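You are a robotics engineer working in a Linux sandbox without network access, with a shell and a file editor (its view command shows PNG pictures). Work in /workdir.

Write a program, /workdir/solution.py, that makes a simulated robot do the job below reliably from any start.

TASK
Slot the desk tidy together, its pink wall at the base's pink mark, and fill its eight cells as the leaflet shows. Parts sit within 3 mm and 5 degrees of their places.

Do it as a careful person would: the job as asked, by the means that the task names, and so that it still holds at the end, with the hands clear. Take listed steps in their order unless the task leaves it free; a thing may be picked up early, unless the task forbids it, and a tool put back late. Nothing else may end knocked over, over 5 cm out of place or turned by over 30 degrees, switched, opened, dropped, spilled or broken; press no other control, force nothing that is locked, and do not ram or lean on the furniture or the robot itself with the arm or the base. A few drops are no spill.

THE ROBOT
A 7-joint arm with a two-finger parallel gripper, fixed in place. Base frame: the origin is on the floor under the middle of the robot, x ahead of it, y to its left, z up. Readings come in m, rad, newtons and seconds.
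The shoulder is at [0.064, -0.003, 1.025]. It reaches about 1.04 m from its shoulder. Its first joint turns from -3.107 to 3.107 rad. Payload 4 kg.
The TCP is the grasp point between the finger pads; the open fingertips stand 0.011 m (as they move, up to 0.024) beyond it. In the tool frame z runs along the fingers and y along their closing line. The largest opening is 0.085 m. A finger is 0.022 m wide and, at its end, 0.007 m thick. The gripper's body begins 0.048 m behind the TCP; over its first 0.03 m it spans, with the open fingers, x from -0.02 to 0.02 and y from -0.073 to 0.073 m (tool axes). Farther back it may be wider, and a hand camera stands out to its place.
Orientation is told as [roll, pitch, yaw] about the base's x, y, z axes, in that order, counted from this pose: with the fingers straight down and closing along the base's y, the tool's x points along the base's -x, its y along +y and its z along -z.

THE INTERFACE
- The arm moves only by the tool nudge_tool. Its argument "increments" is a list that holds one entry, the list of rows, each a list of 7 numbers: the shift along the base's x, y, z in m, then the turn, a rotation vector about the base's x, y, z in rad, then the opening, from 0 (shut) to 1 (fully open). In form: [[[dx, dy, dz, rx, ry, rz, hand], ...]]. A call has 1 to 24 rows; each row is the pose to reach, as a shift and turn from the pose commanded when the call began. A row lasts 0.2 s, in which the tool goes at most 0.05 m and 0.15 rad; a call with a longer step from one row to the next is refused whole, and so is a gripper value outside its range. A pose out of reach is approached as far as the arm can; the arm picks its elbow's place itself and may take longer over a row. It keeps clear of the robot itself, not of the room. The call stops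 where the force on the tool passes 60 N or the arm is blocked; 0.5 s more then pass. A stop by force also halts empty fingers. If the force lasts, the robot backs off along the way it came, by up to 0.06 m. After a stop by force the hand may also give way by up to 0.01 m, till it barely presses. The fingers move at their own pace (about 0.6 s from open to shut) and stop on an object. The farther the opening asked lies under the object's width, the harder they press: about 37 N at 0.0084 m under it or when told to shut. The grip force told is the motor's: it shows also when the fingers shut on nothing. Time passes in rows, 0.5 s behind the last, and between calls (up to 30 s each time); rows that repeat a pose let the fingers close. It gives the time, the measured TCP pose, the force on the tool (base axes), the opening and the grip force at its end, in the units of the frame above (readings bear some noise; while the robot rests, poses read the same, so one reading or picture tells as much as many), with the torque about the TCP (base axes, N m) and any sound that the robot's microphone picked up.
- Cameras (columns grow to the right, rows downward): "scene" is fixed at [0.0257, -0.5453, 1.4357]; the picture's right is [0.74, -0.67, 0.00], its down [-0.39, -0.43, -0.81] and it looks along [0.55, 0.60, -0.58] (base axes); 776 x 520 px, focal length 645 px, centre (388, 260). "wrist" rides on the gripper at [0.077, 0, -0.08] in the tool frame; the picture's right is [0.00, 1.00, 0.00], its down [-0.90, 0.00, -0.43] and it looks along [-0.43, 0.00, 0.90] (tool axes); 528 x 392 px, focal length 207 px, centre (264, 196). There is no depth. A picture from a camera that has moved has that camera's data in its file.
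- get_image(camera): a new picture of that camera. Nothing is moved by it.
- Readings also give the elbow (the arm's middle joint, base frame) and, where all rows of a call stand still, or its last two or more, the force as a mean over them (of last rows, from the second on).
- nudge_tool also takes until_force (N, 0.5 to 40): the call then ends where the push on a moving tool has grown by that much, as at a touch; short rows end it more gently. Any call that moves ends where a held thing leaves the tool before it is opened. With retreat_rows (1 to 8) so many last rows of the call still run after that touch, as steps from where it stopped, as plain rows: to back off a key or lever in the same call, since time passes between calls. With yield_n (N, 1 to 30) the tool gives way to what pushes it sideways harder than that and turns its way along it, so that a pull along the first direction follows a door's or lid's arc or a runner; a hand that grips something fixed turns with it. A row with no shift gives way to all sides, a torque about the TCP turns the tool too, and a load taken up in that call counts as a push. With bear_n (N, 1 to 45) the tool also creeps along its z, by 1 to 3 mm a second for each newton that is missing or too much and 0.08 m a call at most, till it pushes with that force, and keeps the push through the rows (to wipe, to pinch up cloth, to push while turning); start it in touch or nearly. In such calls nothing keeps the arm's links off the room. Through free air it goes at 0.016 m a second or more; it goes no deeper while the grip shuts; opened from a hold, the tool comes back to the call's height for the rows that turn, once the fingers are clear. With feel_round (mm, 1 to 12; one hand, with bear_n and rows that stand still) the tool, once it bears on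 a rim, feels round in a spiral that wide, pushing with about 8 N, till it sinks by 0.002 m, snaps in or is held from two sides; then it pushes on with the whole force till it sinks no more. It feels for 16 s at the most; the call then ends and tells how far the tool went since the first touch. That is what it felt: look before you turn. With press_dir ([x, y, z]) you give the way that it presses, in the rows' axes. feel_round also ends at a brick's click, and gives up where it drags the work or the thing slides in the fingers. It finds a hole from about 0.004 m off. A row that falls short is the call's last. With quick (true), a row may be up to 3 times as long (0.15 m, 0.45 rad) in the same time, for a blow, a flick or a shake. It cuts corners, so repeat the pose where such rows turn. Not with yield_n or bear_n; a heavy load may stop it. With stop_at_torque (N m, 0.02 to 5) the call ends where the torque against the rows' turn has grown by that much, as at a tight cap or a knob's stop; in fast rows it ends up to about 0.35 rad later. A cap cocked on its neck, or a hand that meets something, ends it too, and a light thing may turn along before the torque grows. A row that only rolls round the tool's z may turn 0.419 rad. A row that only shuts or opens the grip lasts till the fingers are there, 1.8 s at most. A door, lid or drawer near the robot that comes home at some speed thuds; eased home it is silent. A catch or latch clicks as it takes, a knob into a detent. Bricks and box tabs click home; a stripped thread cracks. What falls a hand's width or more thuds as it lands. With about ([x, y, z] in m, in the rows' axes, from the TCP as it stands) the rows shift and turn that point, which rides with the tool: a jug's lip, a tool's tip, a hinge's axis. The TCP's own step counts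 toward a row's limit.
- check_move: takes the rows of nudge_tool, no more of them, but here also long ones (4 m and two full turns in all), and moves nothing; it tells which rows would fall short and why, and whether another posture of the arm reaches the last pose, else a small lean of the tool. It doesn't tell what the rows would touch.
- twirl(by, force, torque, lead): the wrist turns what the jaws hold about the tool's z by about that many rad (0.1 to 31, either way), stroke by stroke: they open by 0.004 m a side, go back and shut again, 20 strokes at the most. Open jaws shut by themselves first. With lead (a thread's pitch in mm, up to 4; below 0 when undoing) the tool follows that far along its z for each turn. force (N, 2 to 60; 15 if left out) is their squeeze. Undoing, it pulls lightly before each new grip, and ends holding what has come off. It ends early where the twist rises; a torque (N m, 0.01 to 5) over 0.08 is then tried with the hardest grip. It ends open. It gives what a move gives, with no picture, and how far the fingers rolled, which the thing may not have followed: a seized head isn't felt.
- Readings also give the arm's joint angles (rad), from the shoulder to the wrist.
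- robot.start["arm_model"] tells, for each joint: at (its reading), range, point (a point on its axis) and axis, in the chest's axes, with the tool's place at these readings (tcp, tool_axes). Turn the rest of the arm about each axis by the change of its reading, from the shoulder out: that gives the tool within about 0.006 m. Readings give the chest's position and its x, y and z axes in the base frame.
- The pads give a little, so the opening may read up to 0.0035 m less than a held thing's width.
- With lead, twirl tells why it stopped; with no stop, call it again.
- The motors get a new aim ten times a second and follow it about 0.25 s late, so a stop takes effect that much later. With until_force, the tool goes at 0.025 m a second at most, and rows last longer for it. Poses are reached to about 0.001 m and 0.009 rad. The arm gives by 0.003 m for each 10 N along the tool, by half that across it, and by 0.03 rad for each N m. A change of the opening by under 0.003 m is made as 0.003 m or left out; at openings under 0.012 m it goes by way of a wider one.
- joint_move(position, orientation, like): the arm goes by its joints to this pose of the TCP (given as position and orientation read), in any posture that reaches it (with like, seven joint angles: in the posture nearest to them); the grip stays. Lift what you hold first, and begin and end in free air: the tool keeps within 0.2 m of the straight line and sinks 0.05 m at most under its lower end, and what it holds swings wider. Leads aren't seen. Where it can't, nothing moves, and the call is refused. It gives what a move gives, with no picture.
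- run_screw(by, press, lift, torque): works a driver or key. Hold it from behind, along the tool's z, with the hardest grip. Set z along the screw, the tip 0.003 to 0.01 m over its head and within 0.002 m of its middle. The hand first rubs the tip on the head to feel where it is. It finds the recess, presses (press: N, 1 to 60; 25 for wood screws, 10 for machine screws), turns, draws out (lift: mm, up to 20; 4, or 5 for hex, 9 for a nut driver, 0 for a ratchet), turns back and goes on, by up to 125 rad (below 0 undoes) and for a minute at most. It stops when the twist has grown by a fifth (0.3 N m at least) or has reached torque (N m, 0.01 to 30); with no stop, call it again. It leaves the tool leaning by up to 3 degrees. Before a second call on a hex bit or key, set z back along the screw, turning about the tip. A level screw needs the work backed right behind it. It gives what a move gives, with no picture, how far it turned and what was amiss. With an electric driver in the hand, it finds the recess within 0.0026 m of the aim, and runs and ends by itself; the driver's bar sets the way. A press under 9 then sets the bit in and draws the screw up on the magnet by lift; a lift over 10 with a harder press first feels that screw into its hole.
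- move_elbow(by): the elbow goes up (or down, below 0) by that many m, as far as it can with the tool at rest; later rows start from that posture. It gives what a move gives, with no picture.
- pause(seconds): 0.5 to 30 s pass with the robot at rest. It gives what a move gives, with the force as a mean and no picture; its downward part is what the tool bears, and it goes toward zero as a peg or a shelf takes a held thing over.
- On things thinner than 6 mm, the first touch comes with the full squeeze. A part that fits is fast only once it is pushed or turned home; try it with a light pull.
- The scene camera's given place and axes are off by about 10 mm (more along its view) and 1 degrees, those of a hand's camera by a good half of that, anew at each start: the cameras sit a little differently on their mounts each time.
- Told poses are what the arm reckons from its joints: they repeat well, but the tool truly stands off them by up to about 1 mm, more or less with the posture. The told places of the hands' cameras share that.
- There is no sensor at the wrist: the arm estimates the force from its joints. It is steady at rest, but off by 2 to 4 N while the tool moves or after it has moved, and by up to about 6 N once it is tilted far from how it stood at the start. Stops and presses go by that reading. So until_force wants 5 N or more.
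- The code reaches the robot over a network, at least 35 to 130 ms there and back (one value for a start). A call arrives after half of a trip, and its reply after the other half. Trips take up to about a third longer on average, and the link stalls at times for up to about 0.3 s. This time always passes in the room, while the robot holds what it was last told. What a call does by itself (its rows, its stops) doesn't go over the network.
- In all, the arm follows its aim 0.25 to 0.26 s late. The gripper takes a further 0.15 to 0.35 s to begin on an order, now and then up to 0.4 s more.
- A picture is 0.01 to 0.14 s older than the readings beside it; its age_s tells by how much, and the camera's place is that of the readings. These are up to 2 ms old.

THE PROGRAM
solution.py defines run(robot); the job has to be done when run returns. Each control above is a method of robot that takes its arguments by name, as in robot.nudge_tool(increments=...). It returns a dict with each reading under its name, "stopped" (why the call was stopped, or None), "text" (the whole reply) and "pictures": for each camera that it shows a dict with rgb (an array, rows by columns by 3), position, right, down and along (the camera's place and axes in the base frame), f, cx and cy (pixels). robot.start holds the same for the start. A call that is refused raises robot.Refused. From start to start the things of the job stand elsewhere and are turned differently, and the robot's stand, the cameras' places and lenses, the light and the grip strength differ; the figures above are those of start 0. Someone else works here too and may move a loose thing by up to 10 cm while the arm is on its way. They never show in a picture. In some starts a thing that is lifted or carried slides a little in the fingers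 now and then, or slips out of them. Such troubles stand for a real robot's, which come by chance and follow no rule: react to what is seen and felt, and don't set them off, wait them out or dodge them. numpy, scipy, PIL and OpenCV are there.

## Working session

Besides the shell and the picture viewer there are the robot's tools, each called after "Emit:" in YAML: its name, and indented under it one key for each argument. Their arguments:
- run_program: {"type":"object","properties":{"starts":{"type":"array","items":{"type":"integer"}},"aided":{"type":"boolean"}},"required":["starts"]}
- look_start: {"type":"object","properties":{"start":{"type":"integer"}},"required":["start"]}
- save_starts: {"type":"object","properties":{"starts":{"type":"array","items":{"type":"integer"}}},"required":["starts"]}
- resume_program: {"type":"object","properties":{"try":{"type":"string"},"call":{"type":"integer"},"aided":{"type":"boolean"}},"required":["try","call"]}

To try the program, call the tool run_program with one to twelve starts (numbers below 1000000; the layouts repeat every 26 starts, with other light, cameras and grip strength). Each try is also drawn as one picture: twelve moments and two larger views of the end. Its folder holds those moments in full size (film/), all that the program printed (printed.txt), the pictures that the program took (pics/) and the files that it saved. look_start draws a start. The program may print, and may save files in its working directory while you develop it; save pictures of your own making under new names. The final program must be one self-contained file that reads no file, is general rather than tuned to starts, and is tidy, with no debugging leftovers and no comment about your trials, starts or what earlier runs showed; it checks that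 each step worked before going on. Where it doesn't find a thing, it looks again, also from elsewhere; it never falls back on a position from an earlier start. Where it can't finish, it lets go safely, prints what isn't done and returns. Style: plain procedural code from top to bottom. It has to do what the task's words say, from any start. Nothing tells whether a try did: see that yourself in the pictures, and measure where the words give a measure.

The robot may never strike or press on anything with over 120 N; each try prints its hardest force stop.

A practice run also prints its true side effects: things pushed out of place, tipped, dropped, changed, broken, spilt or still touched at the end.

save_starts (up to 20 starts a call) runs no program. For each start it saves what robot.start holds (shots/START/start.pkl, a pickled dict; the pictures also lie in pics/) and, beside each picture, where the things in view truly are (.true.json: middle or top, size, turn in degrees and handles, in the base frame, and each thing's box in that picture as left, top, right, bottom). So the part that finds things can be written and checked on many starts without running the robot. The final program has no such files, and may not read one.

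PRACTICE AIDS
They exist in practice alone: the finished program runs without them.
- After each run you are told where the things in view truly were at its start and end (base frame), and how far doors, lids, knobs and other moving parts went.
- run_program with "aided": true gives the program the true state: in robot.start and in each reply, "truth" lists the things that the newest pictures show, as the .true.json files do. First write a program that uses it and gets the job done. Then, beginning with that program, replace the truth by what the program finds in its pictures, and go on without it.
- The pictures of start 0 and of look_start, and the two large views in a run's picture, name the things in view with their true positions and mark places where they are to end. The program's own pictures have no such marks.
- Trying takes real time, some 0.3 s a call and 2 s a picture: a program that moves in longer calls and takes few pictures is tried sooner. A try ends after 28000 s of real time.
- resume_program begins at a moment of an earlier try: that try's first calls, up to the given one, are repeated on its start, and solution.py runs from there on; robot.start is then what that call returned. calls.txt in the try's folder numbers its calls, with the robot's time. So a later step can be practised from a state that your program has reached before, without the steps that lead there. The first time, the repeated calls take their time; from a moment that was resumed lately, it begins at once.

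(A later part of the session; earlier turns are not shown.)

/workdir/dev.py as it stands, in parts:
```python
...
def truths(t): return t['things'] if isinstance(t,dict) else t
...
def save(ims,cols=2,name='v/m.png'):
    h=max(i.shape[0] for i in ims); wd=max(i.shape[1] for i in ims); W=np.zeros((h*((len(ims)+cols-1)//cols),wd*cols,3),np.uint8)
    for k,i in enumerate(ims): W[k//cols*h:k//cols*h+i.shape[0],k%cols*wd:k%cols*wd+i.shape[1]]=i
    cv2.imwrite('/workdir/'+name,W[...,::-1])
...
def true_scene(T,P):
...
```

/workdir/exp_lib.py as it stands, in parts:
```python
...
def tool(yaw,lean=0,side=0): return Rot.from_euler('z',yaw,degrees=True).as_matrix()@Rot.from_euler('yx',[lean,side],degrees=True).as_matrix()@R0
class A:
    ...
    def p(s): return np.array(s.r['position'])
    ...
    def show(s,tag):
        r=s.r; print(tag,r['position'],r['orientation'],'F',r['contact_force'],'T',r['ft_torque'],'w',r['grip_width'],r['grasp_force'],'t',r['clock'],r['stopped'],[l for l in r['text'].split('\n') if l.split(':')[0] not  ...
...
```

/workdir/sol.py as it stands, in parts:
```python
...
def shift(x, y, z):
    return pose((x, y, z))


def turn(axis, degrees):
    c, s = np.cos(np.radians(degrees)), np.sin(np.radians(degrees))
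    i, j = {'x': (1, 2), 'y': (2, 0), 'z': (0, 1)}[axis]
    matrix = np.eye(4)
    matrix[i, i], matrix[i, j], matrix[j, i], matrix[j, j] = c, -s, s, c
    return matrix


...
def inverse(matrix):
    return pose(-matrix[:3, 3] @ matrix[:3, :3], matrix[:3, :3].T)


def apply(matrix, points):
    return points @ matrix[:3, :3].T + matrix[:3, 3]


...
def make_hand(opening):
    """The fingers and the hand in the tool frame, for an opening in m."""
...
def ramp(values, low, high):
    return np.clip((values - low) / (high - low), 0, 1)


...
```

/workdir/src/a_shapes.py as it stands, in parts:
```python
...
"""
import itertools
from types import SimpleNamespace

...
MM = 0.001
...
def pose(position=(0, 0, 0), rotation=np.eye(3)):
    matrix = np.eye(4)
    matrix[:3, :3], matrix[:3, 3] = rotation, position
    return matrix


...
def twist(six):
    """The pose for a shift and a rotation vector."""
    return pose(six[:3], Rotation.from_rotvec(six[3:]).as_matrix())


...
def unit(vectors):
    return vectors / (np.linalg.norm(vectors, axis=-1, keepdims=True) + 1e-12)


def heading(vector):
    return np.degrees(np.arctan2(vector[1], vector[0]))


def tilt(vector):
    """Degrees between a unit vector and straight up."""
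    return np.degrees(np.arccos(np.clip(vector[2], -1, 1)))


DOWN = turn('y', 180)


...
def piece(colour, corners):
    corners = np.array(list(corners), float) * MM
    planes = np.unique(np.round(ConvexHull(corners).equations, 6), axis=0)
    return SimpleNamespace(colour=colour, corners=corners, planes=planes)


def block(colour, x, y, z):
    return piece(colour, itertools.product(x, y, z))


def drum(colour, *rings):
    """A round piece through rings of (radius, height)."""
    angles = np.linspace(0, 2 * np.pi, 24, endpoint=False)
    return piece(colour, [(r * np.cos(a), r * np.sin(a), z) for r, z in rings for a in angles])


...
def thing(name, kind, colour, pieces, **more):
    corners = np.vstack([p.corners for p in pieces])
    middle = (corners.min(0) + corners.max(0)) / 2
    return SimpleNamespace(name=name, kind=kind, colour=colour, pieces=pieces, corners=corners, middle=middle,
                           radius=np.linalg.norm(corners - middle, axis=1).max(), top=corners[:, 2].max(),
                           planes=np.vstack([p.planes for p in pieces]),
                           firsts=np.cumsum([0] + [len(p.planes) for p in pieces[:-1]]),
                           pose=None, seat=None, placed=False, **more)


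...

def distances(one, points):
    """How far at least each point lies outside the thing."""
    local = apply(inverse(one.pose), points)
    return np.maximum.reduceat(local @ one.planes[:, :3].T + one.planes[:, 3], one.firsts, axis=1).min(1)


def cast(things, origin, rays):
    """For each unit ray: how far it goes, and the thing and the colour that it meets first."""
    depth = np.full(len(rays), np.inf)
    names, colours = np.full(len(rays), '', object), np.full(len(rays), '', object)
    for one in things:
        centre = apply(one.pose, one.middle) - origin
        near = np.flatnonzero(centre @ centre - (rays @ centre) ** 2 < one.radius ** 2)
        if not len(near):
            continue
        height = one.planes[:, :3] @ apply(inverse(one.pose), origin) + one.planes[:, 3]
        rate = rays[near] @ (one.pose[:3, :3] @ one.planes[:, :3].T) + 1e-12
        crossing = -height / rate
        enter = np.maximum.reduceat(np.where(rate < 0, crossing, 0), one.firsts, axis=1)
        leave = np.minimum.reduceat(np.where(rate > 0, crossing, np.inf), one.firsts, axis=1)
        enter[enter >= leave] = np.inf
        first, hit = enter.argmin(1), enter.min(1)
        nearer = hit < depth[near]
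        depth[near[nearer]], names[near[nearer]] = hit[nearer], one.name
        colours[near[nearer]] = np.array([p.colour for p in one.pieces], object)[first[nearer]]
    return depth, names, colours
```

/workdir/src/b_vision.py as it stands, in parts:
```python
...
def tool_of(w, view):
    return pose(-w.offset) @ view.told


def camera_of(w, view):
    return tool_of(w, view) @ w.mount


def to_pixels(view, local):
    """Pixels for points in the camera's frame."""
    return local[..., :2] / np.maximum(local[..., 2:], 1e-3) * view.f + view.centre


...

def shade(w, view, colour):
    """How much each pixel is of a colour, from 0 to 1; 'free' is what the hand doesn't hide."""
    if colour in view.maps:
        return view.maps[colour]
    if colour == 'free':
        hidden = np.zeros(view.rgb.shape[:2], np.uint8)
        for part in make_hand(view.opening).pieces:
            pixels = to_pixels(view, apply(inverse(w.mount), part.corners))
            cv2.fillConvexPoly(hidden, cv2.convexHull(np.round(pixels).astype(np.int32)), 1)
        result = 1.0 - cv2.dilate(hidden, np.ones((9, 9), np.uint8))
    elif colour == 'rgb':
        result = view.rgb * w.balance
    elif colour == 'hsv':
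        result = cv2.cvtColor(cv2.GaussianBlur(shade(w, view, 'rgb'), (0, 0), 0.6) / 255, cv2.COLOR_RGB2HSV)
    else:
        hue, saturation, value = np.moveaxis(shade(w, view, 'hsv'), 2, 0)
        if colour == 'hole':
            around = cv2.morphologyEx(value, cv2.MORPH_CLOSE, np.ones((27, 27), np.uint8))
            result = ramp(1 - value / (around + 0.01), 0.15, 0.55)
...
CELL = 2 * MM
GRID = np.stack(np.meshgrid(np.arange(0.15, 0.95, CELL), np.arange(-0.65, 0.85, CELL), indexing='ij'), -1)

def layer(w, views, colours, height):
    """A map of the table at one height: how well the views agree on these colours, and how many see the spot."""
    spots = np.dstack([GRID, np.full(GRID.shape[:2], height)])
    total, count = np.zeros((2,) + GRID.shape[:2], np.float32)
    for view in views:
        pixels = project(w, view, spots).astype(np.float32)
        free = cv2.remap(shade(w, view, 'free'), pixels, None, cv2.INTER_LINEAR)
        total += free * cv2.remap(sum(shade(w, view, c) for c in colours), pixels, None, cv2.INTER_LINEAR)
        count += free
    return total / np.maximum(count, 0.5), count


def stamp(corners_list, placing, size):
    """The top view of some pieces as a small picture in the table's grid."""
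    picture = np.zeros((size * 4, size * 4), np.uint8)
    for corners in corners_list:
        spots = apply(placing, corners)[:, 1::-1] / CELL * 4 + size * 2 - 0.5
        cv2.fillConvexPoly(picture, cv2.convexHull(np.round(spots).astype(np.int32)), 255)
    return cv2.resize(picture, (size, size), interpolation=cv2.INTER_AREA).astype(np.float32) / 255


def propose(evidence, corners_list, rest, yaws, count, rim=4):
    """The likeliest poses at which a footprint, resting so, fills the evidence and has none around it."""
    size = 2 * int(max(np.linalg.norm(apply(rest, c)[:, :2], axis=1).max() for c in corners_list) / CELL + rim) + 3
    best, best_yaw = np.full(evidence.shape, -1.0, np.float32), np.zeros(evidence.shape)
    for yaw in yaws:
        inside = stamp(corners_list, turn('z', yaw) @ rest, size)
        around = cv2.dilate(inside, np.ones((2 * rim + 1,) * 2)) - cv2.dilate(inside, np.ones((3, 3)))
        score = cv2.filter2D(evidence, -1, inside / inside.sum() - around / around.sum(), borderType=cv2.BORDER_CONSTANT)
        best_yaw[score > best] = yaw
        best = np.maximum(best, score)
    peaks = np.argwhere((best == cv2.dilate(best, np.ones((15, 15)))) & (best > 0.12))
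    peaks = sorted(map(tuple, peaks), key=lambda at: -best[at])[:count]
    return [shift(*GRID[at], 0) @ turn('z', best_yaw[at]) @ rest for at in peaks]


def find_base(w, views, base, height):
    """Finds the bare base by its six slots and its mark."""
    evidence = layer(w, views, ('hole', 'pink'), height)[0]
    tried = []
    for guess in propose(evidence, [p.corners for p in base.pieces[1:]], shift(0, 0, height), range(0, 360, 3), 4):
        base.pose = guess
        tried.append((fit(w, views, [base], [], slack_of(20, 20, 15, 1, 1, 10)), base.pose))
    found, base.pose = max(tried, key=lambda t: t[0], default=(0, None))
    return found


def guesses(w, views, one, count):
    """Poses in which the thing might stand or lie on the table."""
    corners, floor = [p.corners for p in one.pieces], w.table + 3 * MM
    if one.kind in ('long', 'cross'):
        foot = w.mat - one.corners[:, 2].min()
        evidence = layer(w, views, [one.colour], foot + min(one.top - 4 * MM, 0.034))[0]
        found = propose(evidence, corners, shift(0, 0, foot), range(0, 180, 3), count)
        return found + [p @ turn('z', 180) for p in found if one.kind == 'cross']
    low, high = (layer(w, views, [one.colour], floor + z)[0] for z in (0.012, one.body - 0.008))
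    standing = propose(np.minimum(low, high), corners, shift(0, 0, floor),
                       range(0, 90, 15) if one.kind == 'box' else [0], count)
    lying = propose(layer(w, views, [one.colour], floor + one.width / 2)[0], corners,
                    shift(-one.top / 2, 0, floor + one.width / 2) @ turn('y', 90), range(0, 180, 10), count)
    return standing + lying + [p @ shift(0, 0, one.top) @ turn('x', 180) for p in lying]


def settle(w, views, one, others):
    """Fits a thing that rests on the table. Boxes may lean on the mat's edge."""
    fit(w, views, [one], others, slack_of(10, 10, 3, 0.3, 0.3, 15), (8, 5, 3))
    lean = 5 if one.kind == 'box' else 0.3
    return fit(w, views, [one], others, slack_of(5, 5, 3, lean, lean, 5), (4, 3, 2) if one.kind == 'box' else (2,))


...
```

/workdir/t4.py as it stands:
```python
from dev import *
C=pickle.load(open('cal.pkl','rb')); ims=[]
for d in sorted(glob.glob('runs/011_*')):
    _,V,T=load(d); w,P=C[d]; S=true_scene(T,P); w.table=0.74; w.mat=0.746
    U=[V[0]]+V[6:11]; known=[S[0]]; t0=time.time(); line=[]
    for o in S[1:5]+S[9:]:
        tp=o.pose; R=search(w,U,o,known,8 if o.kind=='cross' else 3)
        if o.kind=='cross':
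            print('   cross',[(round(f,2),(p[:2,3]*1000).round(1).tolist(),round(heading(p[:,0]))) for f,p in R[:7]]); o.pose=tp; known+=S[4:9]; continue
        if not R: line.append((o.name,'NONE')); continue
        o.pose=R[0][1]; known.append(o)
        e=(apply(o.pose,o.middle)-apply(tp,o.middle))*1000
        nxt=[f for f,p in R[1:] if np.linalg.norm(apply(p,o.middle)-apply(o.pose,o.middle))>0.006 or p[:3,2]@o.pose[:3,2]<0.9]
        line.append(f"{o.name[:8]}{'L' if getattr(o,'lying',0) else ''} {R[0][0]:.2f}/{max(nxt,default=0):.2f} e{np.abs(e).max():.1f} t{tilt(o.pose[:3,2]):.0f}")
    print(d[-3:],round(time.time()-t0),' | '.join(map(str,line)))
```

View /workdir/v/m.png

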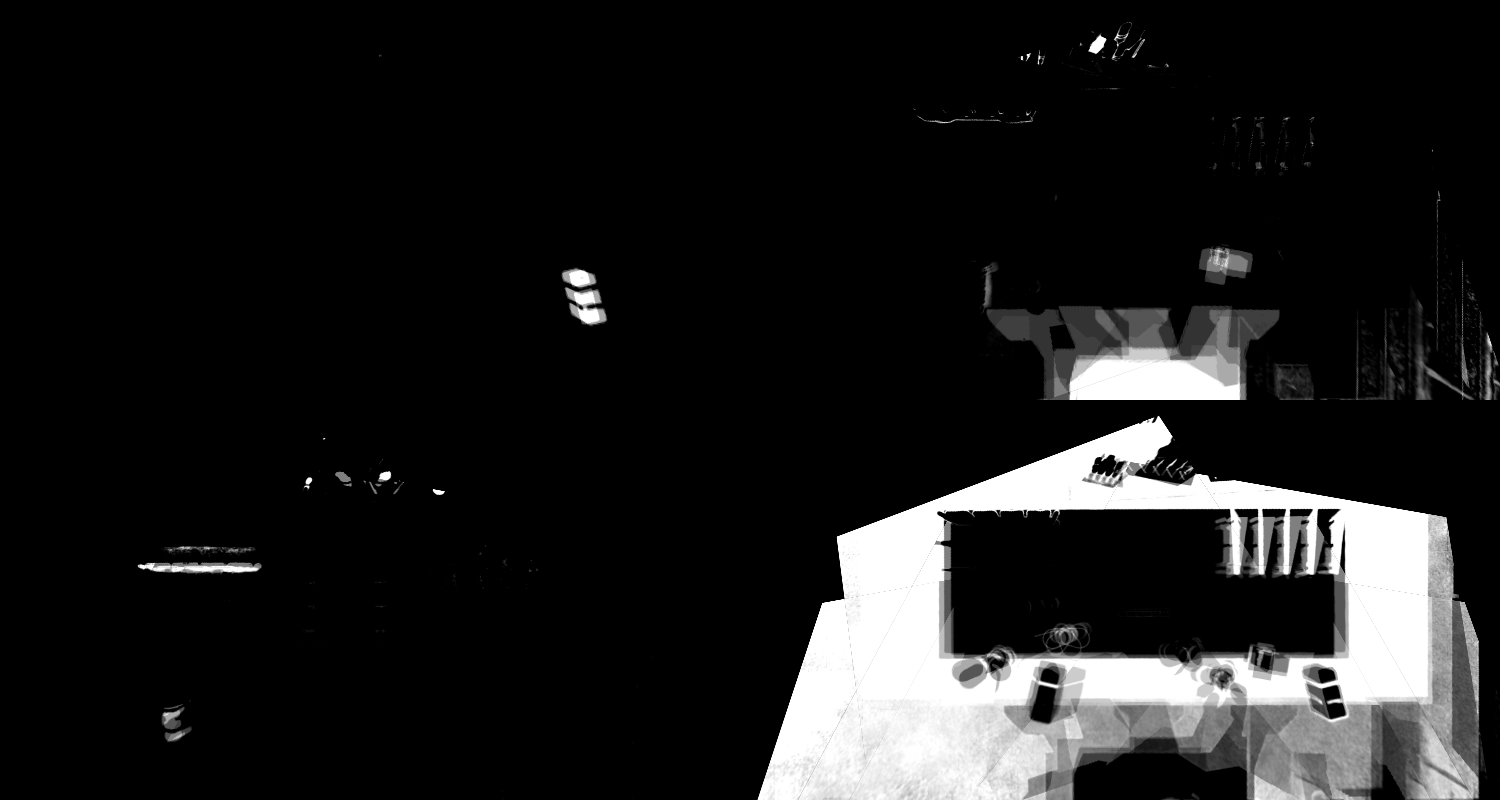

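```bash
cd /workdir && python3 - <<'E'
s=open('src/b_vision.py').read()
a=s.index('def layer'); b=s.index('def stamp')
s=s[:a]+'''def layer(w, views, colours, height, known=()):
    """A map of the table at one height: how well the views agree on these colours. Steep views count most."""
    spots = np.dstack([GRID, np.full(GRID.shape[:2], height)]).astype(np.float32)
    total, count = np.zeros((2,) + GRID.shape[:2], np.float32)
    for view in views:
        camera = camera_of(w, view).astype(np.float32)
        rays = spots - camera[:3, 3]
        pixels = to_pixels(view, rays @ camera[:3, :3]).astype(np.float32)
        free = shade(w, view, 'free') * (1 - silhouette(w, view, known))
        weight = cv2.remap(free, pixels, None, cv2.INTER_LINEAR) * (rays[..., 2] ** 2 / (rays ** 2).sum(2)) ** 4
        total += weight * cv2.remap(sum(shade(w, view, c) for c in colours), pixels, None, cv2.INTER_LINEAR)
        count += weight
    return total / np.maximum(count, 0.003)


'''+s[b:]
a=s.index('def propose'); b=s.index('def find_base')
s=s[:a]+'''def propose(evidence, corners_list, rest, yaws, count, gap):
    """The likeliest poses at which a footprint, resting so, fills the evidence and has none from a gap around it."""
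    cells = int(gap / CELL)
    reach = max(np.linalg.norm(apply(rest, c)[:, :2], axis=1).max() for c in corners_list)
    size = 2 * (int(reach / CELL) + cells) + 11
    best, best_yaw = np.full(evidence.shape, -1.0, np.float32), np.zeros(evidence.shape)
    for yaw in yaws:
        inside = stamp(corners_list, turn('z', yaw) @ rest, size)
        grown = cv2.dilate(inside, cv2.getStructuringElement(cv2.MORPH_ELLIPSE, (2 * cells + 1,) * 2))
        around = cv2.dilate(grown, np.ones((7, 7))) - grown
        score = cv2.filter2D(evidence, -1, inside / inside.sum() - around / around.sum())
        best_yaw[score > best] = yaw
        best = np.maximum(best, score)
    found = []
    while len(found) < count and best.max() > 0.12:
        at = np.unravel_index(best.argmax(), best.shape)
        found.append(shift(*GRID[at], 0) @ turn('z', best_yaw[at]) @ rest)
        cv2.fillConvexPoly(best, cv2.convexHull(np.round(
            (apply(found[-1], np.vstack(corners_list))[:, 1::-1] - GRID[0, 0, ::-1]) / CELL).astype(np.int32)), -1)
        cv2.circle(best, (int(at[1]), int(at[0])), 12, -1, -1)
    return found


'''+s[b:]
s=s.replace("layer(w, views, ('hole', 'pink'), height)[0]","layer(w, views, ('hole', 'pink'), height)").replace("range(0, 360, 3), 4)","range(0, 360, 3), 4, 0.002)")
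a=s.index('def guesses'); b=s.index('def settle')
s=s[:a]+'''def guesses(w, views, one, others, count):
    """Poses in which the thing might stand or lie on the table."""
    corners, floor = [p.corners for p in one.pieces], w.table + 3 * MM
    known = [other for other in others if other.kind != 'base']

    def evidence(height, widest):
        seen = layer(w, views, [one.colour], height, known)
        return cv2.morphologyEx(seen, cv2.MORPH_TOPHAT, np.ones((int(widest / CELL) | 1,) * 2))

    if one.kind in ('long', 'cross'):
        foot = w.mat - one.corners[:, 2].min()
        seen = evidence(foot + (one.top - 4 * MM if one.kind == 'long' else 0.034), 0.04)
        found = propose(seen, corners, shift(0, 0, foot), range(0, 180, 3), count, 0.006)
        return found + [p @ turn('z', 180) for p in found if one.kind == 'cross']
    seen = np.minimum(evidence(floor + 0.012, 0.08), evidence(floor + one.body - 0.008, 0.08))
    standing = propose(seen, corners, shift(0, 0, floor), range(0, 90, 15) if one.kind == 'box' else [0], count, 0.01)
    lying = propose(evidence(floor + 0.7 * one.width, 0.08), corners,
                    shift(-one.top / 2, 0, floor + one.width / 2) @ turn('y', 90), range(0, 180, 10), count, 0.01)
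    return standing + lying + [p @ shift(0, 0, one.top) @ turn('x', 180) for p in lying]


'''+s[b:]
s=s.replace("guesses(w, views, one, count):\n        res","guesses(w, views, one, others, count):\n        res")
a=s.index("        hidden = np.zeros"); b=s.index("    elif colour == 'rgb'")
s=s[:a]+'''        hand = make_hand(view.opening)
        hand.pose = tool_of(w, view)
        result = 1 - silhouette(w, view, [hand])
'''+s[b:]
s=s.replace('''def shade(''','''def silhouette(w, view, things):
    """A mask, a little too large, of where the things show."""
    mask = np.zeros(view.rgb.shape[:2], np.float32)
    for one in things:
        to_camera = inverse(camera_of(w, view)) @ one.pose
        for part in one.pieces:
            local = apply(to_camera, part.corners)
            if local[:, 2].min() > 0.002:
                cv2.fillConvexPoly(mask, cv2.convexHull(np.round(to_pixels(view, local)).astype(np.int32)), 1)
    return cv2.dilate(mask, np.ones((7, 7), np.uint8))


def shade(''')
open('src/b_vision.py','w').write(s)
E
sed -i 's/print(.   cross.,.*R\[:7\]\])/print("   cross",[(round(float(f),2),*(p[:2,3]*1000).round(1).tolist(),round(heading(p[:,0]))) for f,p in R[:8]])/' t4.py; python3 t4.py
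```

```text
   cross [(0.71, 711.9, -125.6, 0), (0.64, 711.6, -176.5, 0), (0.63, 710.8, -74.3, 0), (0.56, 711.1, -24.0, 0), (0.5, 711.6, -125.5, 178), (0.47, 711.7, -74.3, -179), (0.43, 711.4, -225.4, 0), (0.42, 755.0, -125.4, 0)]
104 13 pink wal 0.55/0.42 e2.0 t1 | yellow w 0.66/0.39 e2.2 t0 | teal wal 0.63/0.28 e1.5 t0 | green bo 0.59/0.09 e1.0 t0 | orange b 0.58/0.15 e1.3 t1 | purple t 0.65/0.11 e1.2 t0 | blue boxL 0.69/0.55 e1.9 t90 | red pot 0.49/0.14 e1.2 t0 | black bo 0.53/0.23 e1.8 t2 | yellow pL 0.49/0.24 e0.9 t90 | teal sti 0.54/0.13 e1.4 t0
   cross [(0.63, 709.8, -124.0, 0), (0.62, 709.6, -224.4, 0), (0.6, 709.8, -274.5, 0), (0.56, 710.0, -174.0, 0), (0.5, 709.9, -324.2, 0), (0.45, 709.6, -273.3, 180), (0.38, 710.0, -225.1, 179), (0.32, 710.1, -324.5, 179)]
105 13 pink wal 0.70/0.45 e1.6 t0 | yellow w 0.70/0.45 e0.8 t0 | teal wal 0.69/0.36 e1.0 t0 | green bo 0.66/0.12 e0.7 t0 | orange b 0.71/0.13 e0.8 t0 | purple t 0.58/0.10 e0.9 t0 | blue box 0.58/0.28 e0.4 t1 | red pot 0.53/0.12 e0.8 t0 | black bo 0.67/0.29 e0.2 t2 | yellow p 0.46/0.24 e1.1 t90 | teal sti 0.57/0.13 e0.9 t0
   cross [(0.7, 609.7, -126.1, 0), (0.65, 609.7, -176.4, 0), (0.61, 609.9, -25.8, 0), (0.61, 609.7, -75.8, 0), (0.45, 610.1, -25.9, 180), (0.42, 624.6, -126.4, 0), (0.41, 609.9, -76.5, -178), (0.41, 609.7, -226.4, 0)]
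108 13 pink wal 0.70/0.48 e0.6 t0 | yellow w 0.72/0.58 e1.9 t0 | teal wal 0.68/0.36 e1.6 t0 | green bo 0.71/0.11 e0.7 t0 | orange b 0.74/0.17 e0.6 t1 | purple t 0.56/0.12 e1.4 t0 | blue box 0.67/0.33 e1.6 t1 | red pot 0.44/0.12 e1.5 t0 | black bo 0.64/0.19 e0.7 t1 | yellow pL 0.36/0.18 e1.6 t90 | teal stiL 0.52/0.41 e1.8 t90
   cross [(0.64, 610.0, -174.6, 0), (0.62, 609.9, -224.6, 0), (0.58, 609.9, -275.0, 0), (0.55, 610.0, -325.2, 0), (0.45, 610.0, -375.2, 0), (0.41, 609.9, -224.1, -179), (0.4, 610.4, -275.6, 178), (0.39, 610.1, -327.2, 177)]
109 13 pink wal 0.76/0.60 e0.4 t0 | yellow w 0.83/0.64 e0.2 t0 | teal wal 0.74/0.38 e0.9 t0 | green boL 0.61/0.37 e0.3 t90 | orange b 0.69/0.18 e0.6 t0 | purple t 0.52/0.16 e1.3 t0 | blue box 0.73/0.46 e0.6 t1 | red pot 0.41/0.20 e0.7 t0 | black bo 0.66/0.29 e0.3 t2 | yellow p 0.39/0.11 e0.8 t0 | teal sti 0.60/0.13 e1.9 t0
   cross [(0.71, 710.9, -125.3, 0), (0.65, 710.6, -74.7, 0), (0.57, 710.6, -24.5, 0), (0.55, 710.4, -175.2, 0), (0.48, 711.1, -125.4, 178), (0.47, 711.0, -74.3, -179), (0.38, 758.4, -125.4, 0), (0.37, 710.8, -23.5, -178)]
112 13 pink wal 0.66/0.44 e0.5 t0 | yellow w 0.63/0.45 e0.4 t0 | teal wal 0.66/0.31 e1.2 t0 | green bo 0.75/0.17 e0.4 t0 | orange b 0.68/0.12 e0.9 t1 | purple t 0.60/0.10 e0.9 t0 | blue box 0.75/0.44 e0.7 t1 | red potL 0.60/0.26 e0.6 t90 | black bo 0.75/0.26 e0.7 t10 | yellow p 0.46/0.25 e0.9 t0 | teal sti 0.56/0.12 e1.4 t0
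   cross [(0.64, 710.2, -225.2, 0), (0.61, 710.5, -174.8, 0), (0.56, 710.6, -124.7, 0), (0.56, 710.5, -275.4, 0), (0.43, 758.9, -274.5, 0), (0.43, 710.1, -325.8, 0), (0.42, 710.7, -225.4, 179), (0.41, 710.3, -274.9, 180)]
114 13 pink wal 0.72/0.59 e0.6 t0 | yellow w 0.61/0.40 e1.1 t0 | teal wal 0.67/0.34 e0.4 t0 | green bo 0.65/0.08 e0.2 t0 | orange b 0.75/0.34 e0.5 t1 | purple t 0.55/0.14 e0.7 t0 | blue box 0.55/0.34 e0.4 t1 | red pot 0.50/0.12 e0.5 t0 | black bo 0.59/0.14 e1.2 t11 | yellow p 0.47/0.13 e0.7 t0 | teal sti 0.50/0.13 e1.1 t0
   cross [(0.59, 660.5, -123.3, 0), (0.58, 660.5, -173.4, 0), (0.56, 660.8, -224.0, 0), (0.53, 660.7, -274.2, 0), (0.42, 660.8, -174.0, -178), (0.41, 660.5, -324.0, 0), (0.41, 708.6, -223.6, 1), (0.4, 660.9, -224.3, 178)]
116 12 pink wal 0.68/0.45 e1.4 t0 | yellow w 0.69/0.49 e1.3 t0 | teal wal 0.59/0.33 e1.1 t0 | green bo 0.47/0.13 e0.6 t0 | orange bL 0.79/0.51 e0.9 t90 | purple t 0.53/0.10 e1.5 t1 | blue boxL 0.83/0.54 e0.5 t90 | red pot 0.42/0.12 e0.5 t0 | black bo 0.60/0.14 e1.1 t1 | yellow p 0.43/0.12 e0.9 t0 | teal sti 0.54/0.10 e1.3 t0
   cross [(0.65, 660.1, -175.6, 0), (0.63, 660.0, -125.4, 0), (0.58, 659.6, -225.7, 0), (0.56, 660.3, -75.2, 0), (0.5, 707.5, -175.3, 0), (0.42, 660.2, -175.3, 178), (0.4, 660.6, -76.3, -178), (0.4, 660.3, -125.4, -179)]
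117 12 pink wal 0.64/0.53 e0.6 t0 | yellow w 0.58/0.36 e1.1 t0 | teal wal 0.58/0.36 e0.7 t0 | green bo 0.74/0.08 e0.3 t0 | orange b 0.73/0.15 e0.5 t0 | purple tL 0.70/0.49 e1.3 t90 | blue box 0.79/0.22 e0.7 t1 | red pot 0.48/0.22 e0.7 t0 | black bo 0.57/0.24 e0.9 t1 | yellow p 0.45/0.21 e0.7 t0 | teal sti 0.45/0.14 e1.4 t0
```

```bash
cd /workdir && python3 - <<'E'
s=open('src/a_shapes.py').read()
s=s.replace("DOWN = turn('y', 180)\n",'''def tool_pose(position, spin, lean=0, side=0):
    """Fingers down and the camera towards the heading spin; with lean the fingers point ahead of it."""
    return pose(position) @ turn('z', spin) @ turn('y', -lean) @ turn('x', 180 + side)
''')
s=s.replace("pose=None, seat=None, placed=False, **more)","hull=piece(colour, corners / MM).planes, pose=None, seat=None, placed=False, **more)")
a=s.index('def distances'); b=s.index('def cast')
s=s[:a]+'''@functools.lru_cache
def hand_points(opening):
    """Points all over the fingers, and over the wrist and the camera with some room to spare."""
    bulk = [drum('hand', (48, -80), (55, -130), (55, -340)), block('hand', (-66, -35), (-28, 28), (-133, -67)),
            block('hand', (30, 111), (-30, 30), (-128, -67)), block('hand', (0, 93), (-53, 53), (-178, -122))]
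    points = []
    for parts, spacing in ((make_hand(opening).pieces, 4 * MM), (bulk, 14 * MM)):
        lines = np.vstack([np.linspace(a, b, int(np.linalg.norm(b - a) / spacing) + 2)
                           for part in parts for a, b in itertools.combinations(part.corners, 2)])
        points += [np.vstack([part.corners for part in parts]),
                   lines[np.unique(np.round(lines / spacing / 1.5), axis=0, return_index=True)[1]]]
    return np.vstack(points)


def clearance(w, points, obstacles):
    """How far at least the points are from the table and the obstacles, up to 3 cm."""
    gap = min(0.03, points[:, 2].min() - w.table)
    for one in obstacles:
        local = apply(inverse(one.pose), points)
        near = local[((local > one.corners.min(0) - gap) & (local < one.corners.max(0) + gap)).all(1)]
        if len(near):
            gap = min(gap, (near @ one.hull[:, :3].T + one.hull[:, 3]).max(1).min())
        if gap < 0:
            break
    return gap


'''+s[b:]
s=s.replace("import itertools\n","import functools\nimport itertools\n")
open('src/a_shapes.py','w').write(s)
E
cat > src/c_plan.py <<'E'


# ---------------------------------------------------------------- planning grips

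SHOULDER, UPPER_ARM, FOREARM, WRIST = np.array([0.06, 0, 1.025]), 0.4208, 0.3143, 0.31
TALLEST = 0.115


def wrist_of(tool):
    return tool[:3, 3] - WRIST * tool[:3, 2] - SHOULDER


def to_numbers(tool):
    """Position, swing from upright, and the spin counted so that it never passes the last joint's stop."""
    swing = unit(np.cross((0, 0, -1), tool[:3, 2])) * np.radians(tilt(-tool[:3, 2]))
    spin, bearing = heading(Rotation.from_rotvec(-swing).apply(tool[:3, 0])), heading(wrist_of(tool))
    return np.r_[tool[:3, 3], swing[:2], np.radians(bearing + (spin - bearing + 180) % 360 - 180)]


def from_numbers(numbers):
    return twist(np.r_[numbers[:5], 0]) @ tool_pose((0, 0, 0), np.degrees(numbers[5]))


def strain(tool):
    """How awkward the pose is for the arm with its elbow up; infinite if out of reach."""
    wrist = wrist_of(tool)
    span = np.linalg.norm(wrist)
    if not 0.275 < span < 0.727 or wrist[0] < 0.1:
        return np.inf
    across = unit(np.cross((0, 0, 1), wrist))
    dip = np.arccos((FOREARM ** 2 + span ** 2 - UPPER_ARM ** 2) / (2 * FOREARM * span))
    forearm = unit(wrist) * np.cos(dip) + np.cross(across, unit(wrist)) * np.sin(dip)
    bend = np.degrees(np.arccos(forearm @ tool[:3, 2]))
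    hinge = unit(np.cross(forearm, tool[:3, 2]))
    roll = abs(np.degrees(np.arctan2(hinge @ tool[:3, 0], -hinge @ tool[:3, 1])))
    if not 18 < bend < 110 or roll > 150 or hinge @ across < -0.55:
        return np.inf
    return (roll / 150) ** 2 + ramp(span, 0.7, 0.727) + ramp(span, 0.32, 0.275) + ramp(bend, 30, 18)


def ceiling(w):
    """The height above which the hand and its load pass over everything."""
    tops = [apply(one.pose, one.corners)[:, 2].max() for one in w.things if one.placed]
    return max([w.mat + TALLEST] + tops) + 0.014


def lowest(tool, load):
    """The lowest point of the hand and of the load, which is given in the tool's frame."""
    return apply(tool, np.vstack([hand_points(0.02), load]))[:, 2].min()


def raised(w, tool, load=np.zeros((0, 3))):
    return shift(0, 0, max(0, ceiling(w) - lowest(tool, load))) @ tool


def standing(one):
    return tilt(one.pose[:3, 2]) < 30


def turns_of(one):
    """The turns about its upright that leave the thing looking the same."""
    return [turn('z', a) for a in range(0, 360, {'tube': 10, 'box': 90, 'long': 180, 'cross': 360}[one.kind])]


def level(one):
    """Rolls the model of a lying tube about its axis so that its y is level."""
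    if one.kind == 'tube' and not standing(one):
        one.pose = one.pose @ turn('z', heading(one.pose[2, :2]))


def grips_of(one, to_stand):
    """Ways to hold the thing: a cost and the tool's pose in the thing's frame."""
    if one.kind == 'long':
        return [(abs(x) / 40 + lean / 40, tool_pose((x * MM, 0, one.top - 3 * MM), 0, lean))
                for x in (0, -24, 24, -48, 48, -68, 68) for lean in (0, 15, 30, 40, 50)]
    if one.kind == 'cross':
        return [(abs(x - 20) / 40 + lean / 20, tool_pose((x * MM, 0, (51 + x / 4) * MM), spin, lean))
                for x in (18, 21, 24, 27, -24) for spin in (0, 180) for lean in (0, 10, 17, 24, 30)]
    tip = make_hand(one.width).tip
    if standing(one):
        return [((32 - depth) / 12 + abs(lean) / 12,
                 tool_pose((0, 0, one.body - (depth - 8) * MM), 0, lean) @ shift(0, 0, 8 * MM - tip))
                for depth in (32, 27, 22, 18, 15) for lean in (0, 12, -12, 24, -24)]
    leans = (-45, -55, -37) if to_stand else (90, -90, 105, -105, 75, -75, 120, -120)
    return [(k / 4 + (14 - depth) / 6 + abs(share - 0.6) * 3,
             tool_pose((0, 0, share * one.body), 0, lean) @ shift(0, 0, depth * MM - tip))
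            for k, lean in enumerate(leans) for depth in (13, 9, 6) for share in (0.5, 0.65, 0.8)]


def wide_opening(one):
    return round(one.width + 0.02, 3)


def slight_opening(one):
    return round(one.width + (0.006 if one.width > 0.01 else 0.01), 3)


def obstacles_for(w, *without):
    return [one for one in w.things if one.pose is not None and not any(one is o for o in without)] + w.scenery


def best_station(w, one, poses, grip, opening, obstacles, wanted):
    """Of some poses of the thing, each with a cost, the one at which this grip is best: (cost, pose)."""
    best, load = (np.inf, None), apply(inverse(grip), one.corners)
    usable = [(cost + strain(p @ grip), p) for cost, p in poses if abs((p @ grip)[2, 1]) < 0.3 and (p @ grip)[2, 2] < -0.45]
    for cost, p in sorted(usable, key=lambda u: u[0]):
        if cost >= best[0]:
            break
        gap = clearance(w, apply(p @ grip, hand_points(opening)), obstacles)
        if gap > 0.3 * wanted:
            cost += 4 * ramp(gap, wanted, 0.3 * wanted) ** 2 + strain(raised(w, p @ grip, load))
            best = min(best, (cost, p), key=lambda b: b[0])
    return best


def plan(w, one, goals, seating, without=()):
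    """The best way to take the thing to one of the goals: where it is, the grip and where it goes; or None."""
    level(one)
    obstacles, best = obstacles_for(w, one, *without), (np.inf, None)
    starts = [(0, one.pose @ t) for t in turns_of(one)]
    for cost, grip in sorted(grips_of(one, tilt(goals[0][1][:3, 2]) < 30), key=lambda g: g[0]):
        if cost >= best[0]:
            break
        effort, start = best_station(w, one, starts, grip, wide_opening(one), obstacles, 0.009)
        if cost + effort < best[0]:
            more, goal = best_station(w, one, goals, grip, slight_opening(one) if seating else wide_opening(one),
                                      obstacles, 0.005 if seating else 0.025)
            best = min(best, (cost + effort + more, (start, grip, goal)), key=lambda b: b[0])
    return best[1]


def seats_of(w, one):
    return [(0, w.base.pose @ one.seat @ t) for t in turns_of(one)]


def free_spots(w, one, room):
    """Bare places on the mat, each with a cost: far from other things, the walls still to be lifted above all."""
    outline_, found = w.scenery[0], []
    low, high = outline_.corners.min(0) + room, outline_.corners.max(0) - room
    others = [o for o in obstacles_for(w, one) if o is not outline_]
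    for x, y in itertools.product(np.arange(low[0], high[0], 0.015), np.arange(low[1], high[1], 0.015)):
        spot = apply(outline_.pose, np.array([x, y, 0]))
        gaps = [(apply(inverse(o.pose), spot + [0, 0, 0.012]) @ o.hull[:, :3].T + o.hull[:, 3]).max()
                - (0.04 if o.kind in ('long', 'cross') and not o.placed else 0) for o in others]
        if min(gaps) > room:
            found.append((2 * ramp(min(gaps), room + 0.05, room) + 2 * np.linalg.norm(spot - one.pose[:3, 3]), spot))
    spots = []
    for cost, spot in sorted(found, key=lambda f: f[0]):
        if len(spots) < 12 and all(np.linalg.norm(spot - s) > 0.04 for _, s in spots):
            spots.append((cost, spot))
    return spots


def plan_stand(w, one, without=()):
    """A plan to set an item upright on the bare mat."""
    goals = [(cost, pose(spot) @ turn('z', a)) for cost, spot in free_spots(w, one, 0.04) for a in range(0, 360, 30)]
    return plan(w, one, goals, False, without) if goals else None


def plan_lay(w, one, without=()):
    """A plan to lay an item where it can be taken to be set upright."""
    here, goals = one.pose, []
    for cost, spot in free_spots(w, one, 0.05):
        for a in range(0, 360, 30):
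            one.pose = pose(spot) @ turn('z', a) @ shift(-one.top / 2, 0, one.width / 2) @ turn('y', 90)
            if clearance(w, apply(one.pose, one.corners) + [0, 0, 0.02], obstacles_for(w, one)) < 0.015:
                continue
            ways = [(0, one.pose @ turn('z', b)) for b in (0, 180)]
            effort = best_station(w, one, ways, grips_of(one, True)[4][1], wide_opening(one),
                                  [o for o in obstacles_for(w, one) if o.kind != 'mat'], 0.012)[0]
            goals += [(cost + effort, p) for _, p in ways if effort < np.inf]
    one.pose = here
    return plan(w, one, goals, False, without) if goals else None


def plan_step(w, one, without=()):
    """The next move that brings the thing nearer to its seat, and whether that move seats it."""
    way = plan(w, one, seats_of(w, one), True, without) if standing(one) else None
    if way or one.kind in ('long', 'cross'):
        return way, True
    if standing(one):
        return plan_stand(w, one, without), False
    return plan_stand(w, one, without) or plan_lay(w, one, without), False


def in_the_way(w, one):
    """The loose item that keeps the hand from the thing."""
    loose = [o for o in obstacles_for(w, one) if o.kind in ('box', 'tube') and not o.placed]
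    loose.sort(key=lambda o: -np.inf if o.pose is None else clearance(w, apply(o.pose, o.middle)[None], [one])
               + 0.1 * np.linalg.norm(o.pose[:3, 3] - one.pose[:3, 3]))
    for other in loose[:3]:
        if plan_step(w, one, [other])[0]:
            return other
    return loose[0] if loose else None
E
cat > t6.py <<'E'
from dev import *
import json
def layout(k):
    T={}
    for f in glob.glob(f'shots/{k}/**/*.true.json',recursive=True):
        J=json.load(open(f))
        for t in truths(J): T[t['name']+(str(round(t['centre'][1],2)) if 'cross' in t['name'] else '')]=t
    return T
if __name__=='__main__':
  for k in range(26):
    T=layout(k); print(k,len(T),[ (n[:6],t['centre'][:2],t['yaw'],t['tilt']) for n,t in T.items() if t['tilt']>3], [n for n in T if 'wall' not in n and n.split()[0] not in 'green orange purple blue red black yellow teal'])
E
python3 t6.py; cat > t7.py <<'E'
from dev import *
C=pickle.load(open('cal.pkl','rb')); ims=[]
for d in sorted(glob.glob('runs/011_*')):
    _,V,T=load(d); w,P=C[d]; U=[V[0]]+V[6:11]; S=true_scene(T,P)
    e=layer(w,U,['wood'],0.746,S[1:]); 
    m=cv2.morphologyEx((e>0.5).astype(np.uint8),cv2.MORPH_OPEN,np.ones((9,9)))
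    n,lab=cv2.connectedComponents(m); at=np.round((P[:2,3]-GRID[0,0])/CELL).astype(int); m=lab==lab[tuple(at)]
    print(d[-3:],cv2.minAreaRect(((GRID[m]-P[:2,3])*1000).astype('f')))
    ims.append(np.dstack([e*255,e*255,m*255])[::-1,::-1].astype(np.uint8))
save(ims[:4],2)
E
python3 t7.py
```

```text
0 16 [('blue c', [0.572, -0.343], 86.0, 90), ('yellow', [0.413, 0.331], -85.0, 89)] []
1 16 [('yellow', [0.408, 0.333], -83.0, 89)] []
2 16 [] []
3 16 [] []
4 16 [('yellow', [0.308, 0.505], 91.0, 89), ('teal g', [0.308, 0.316], 89.0, 89)] []
5 16 [('green ', [0.286, -0.202], 93.0, 90)] []
6 16 [('orange', [0.296, 0.337], -103.0, 90)] []
7 16 [('blue c', [0.635, -0.385], -73.0, 90), ('red po', [0.421, -0.044], -97.0, 89)] []
8 16 [('red po', [0.416, 0.082], 86.0, 89), ('black ', [0.461, -0.025], -141.0, 11)] []
9 16 [('orange', [0.419, 0.541], 58.0, 90), ('teal g', [0.415, 0.352], 89.0, 89)] []
10 16 [('black ', [0.466, -0.183], -138.0, 13)] []
11 16 [] []
12 16 [('orange', [0.355, 0.258], -103.0, 90), ('blue c', [0.357, -0.32], -169.0, 90)] []
13 16 [('purple', [0.369, 0.402], 88.0, 90)] []
14 16 [('orange', [0.364, 0.261], -32.0, 90)] []
15 16 [('green ', [0.335, 0.041], -91.0, 90)] []
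16 16 [('black ', [0.4, -0.087], -15.0, 10)] []
17 16 [('blue c', [0.647, -0.286], -47.0, 8)] ['desk tidy base']
18 16 [('purple', [0.315, 0.474], 91.0, 90)] []
19 16 [('yellow', [0.411, 0.428], -90.0, 89)] []
20 16 [] []
21 16 [('green ', [0.392, -0.119], 93.0, 90)] []
22 16 [] []
23 16 [('blue c', [0.401, -0.279], -112.0, 90), ('black ', [0.461, -0.223], 162.0, 12)] []
24 16 [] []
25 16 [('teal g', [0.306, 0.243], 89.0, 89)] []
104 ((1.39410400390625, -1.173431396484375), (836.0, 320.0), 90.0)
105 ((-0.479644775390625, -0.666259765625), (836.0, 316.0), 90.0)
108 ((0.036102294921875, -0.238372802734375), (834.0, 318.0), 90.0)
109 ((-0.7158203125, -0.112548828125), (836.0, 316.0), 90.0)
112 ((0.575286865234375, -0.027618408203125), (317.4962463378906, 836.4363403320312), 0.15157578885555267)
114 ((-0.0561676025390625, -0.078765869140625), (317.99993896484375, 835.9998779296875), 0.0)
116 ((-0.61920166015625, 0.004974365234375), (315.99993896484375, 833.9998779296875), 0.0)
117 ((-1.0713653564453125, 0.387451171875), (315.99993896484375, 835.9998779296875), 0.0)
```

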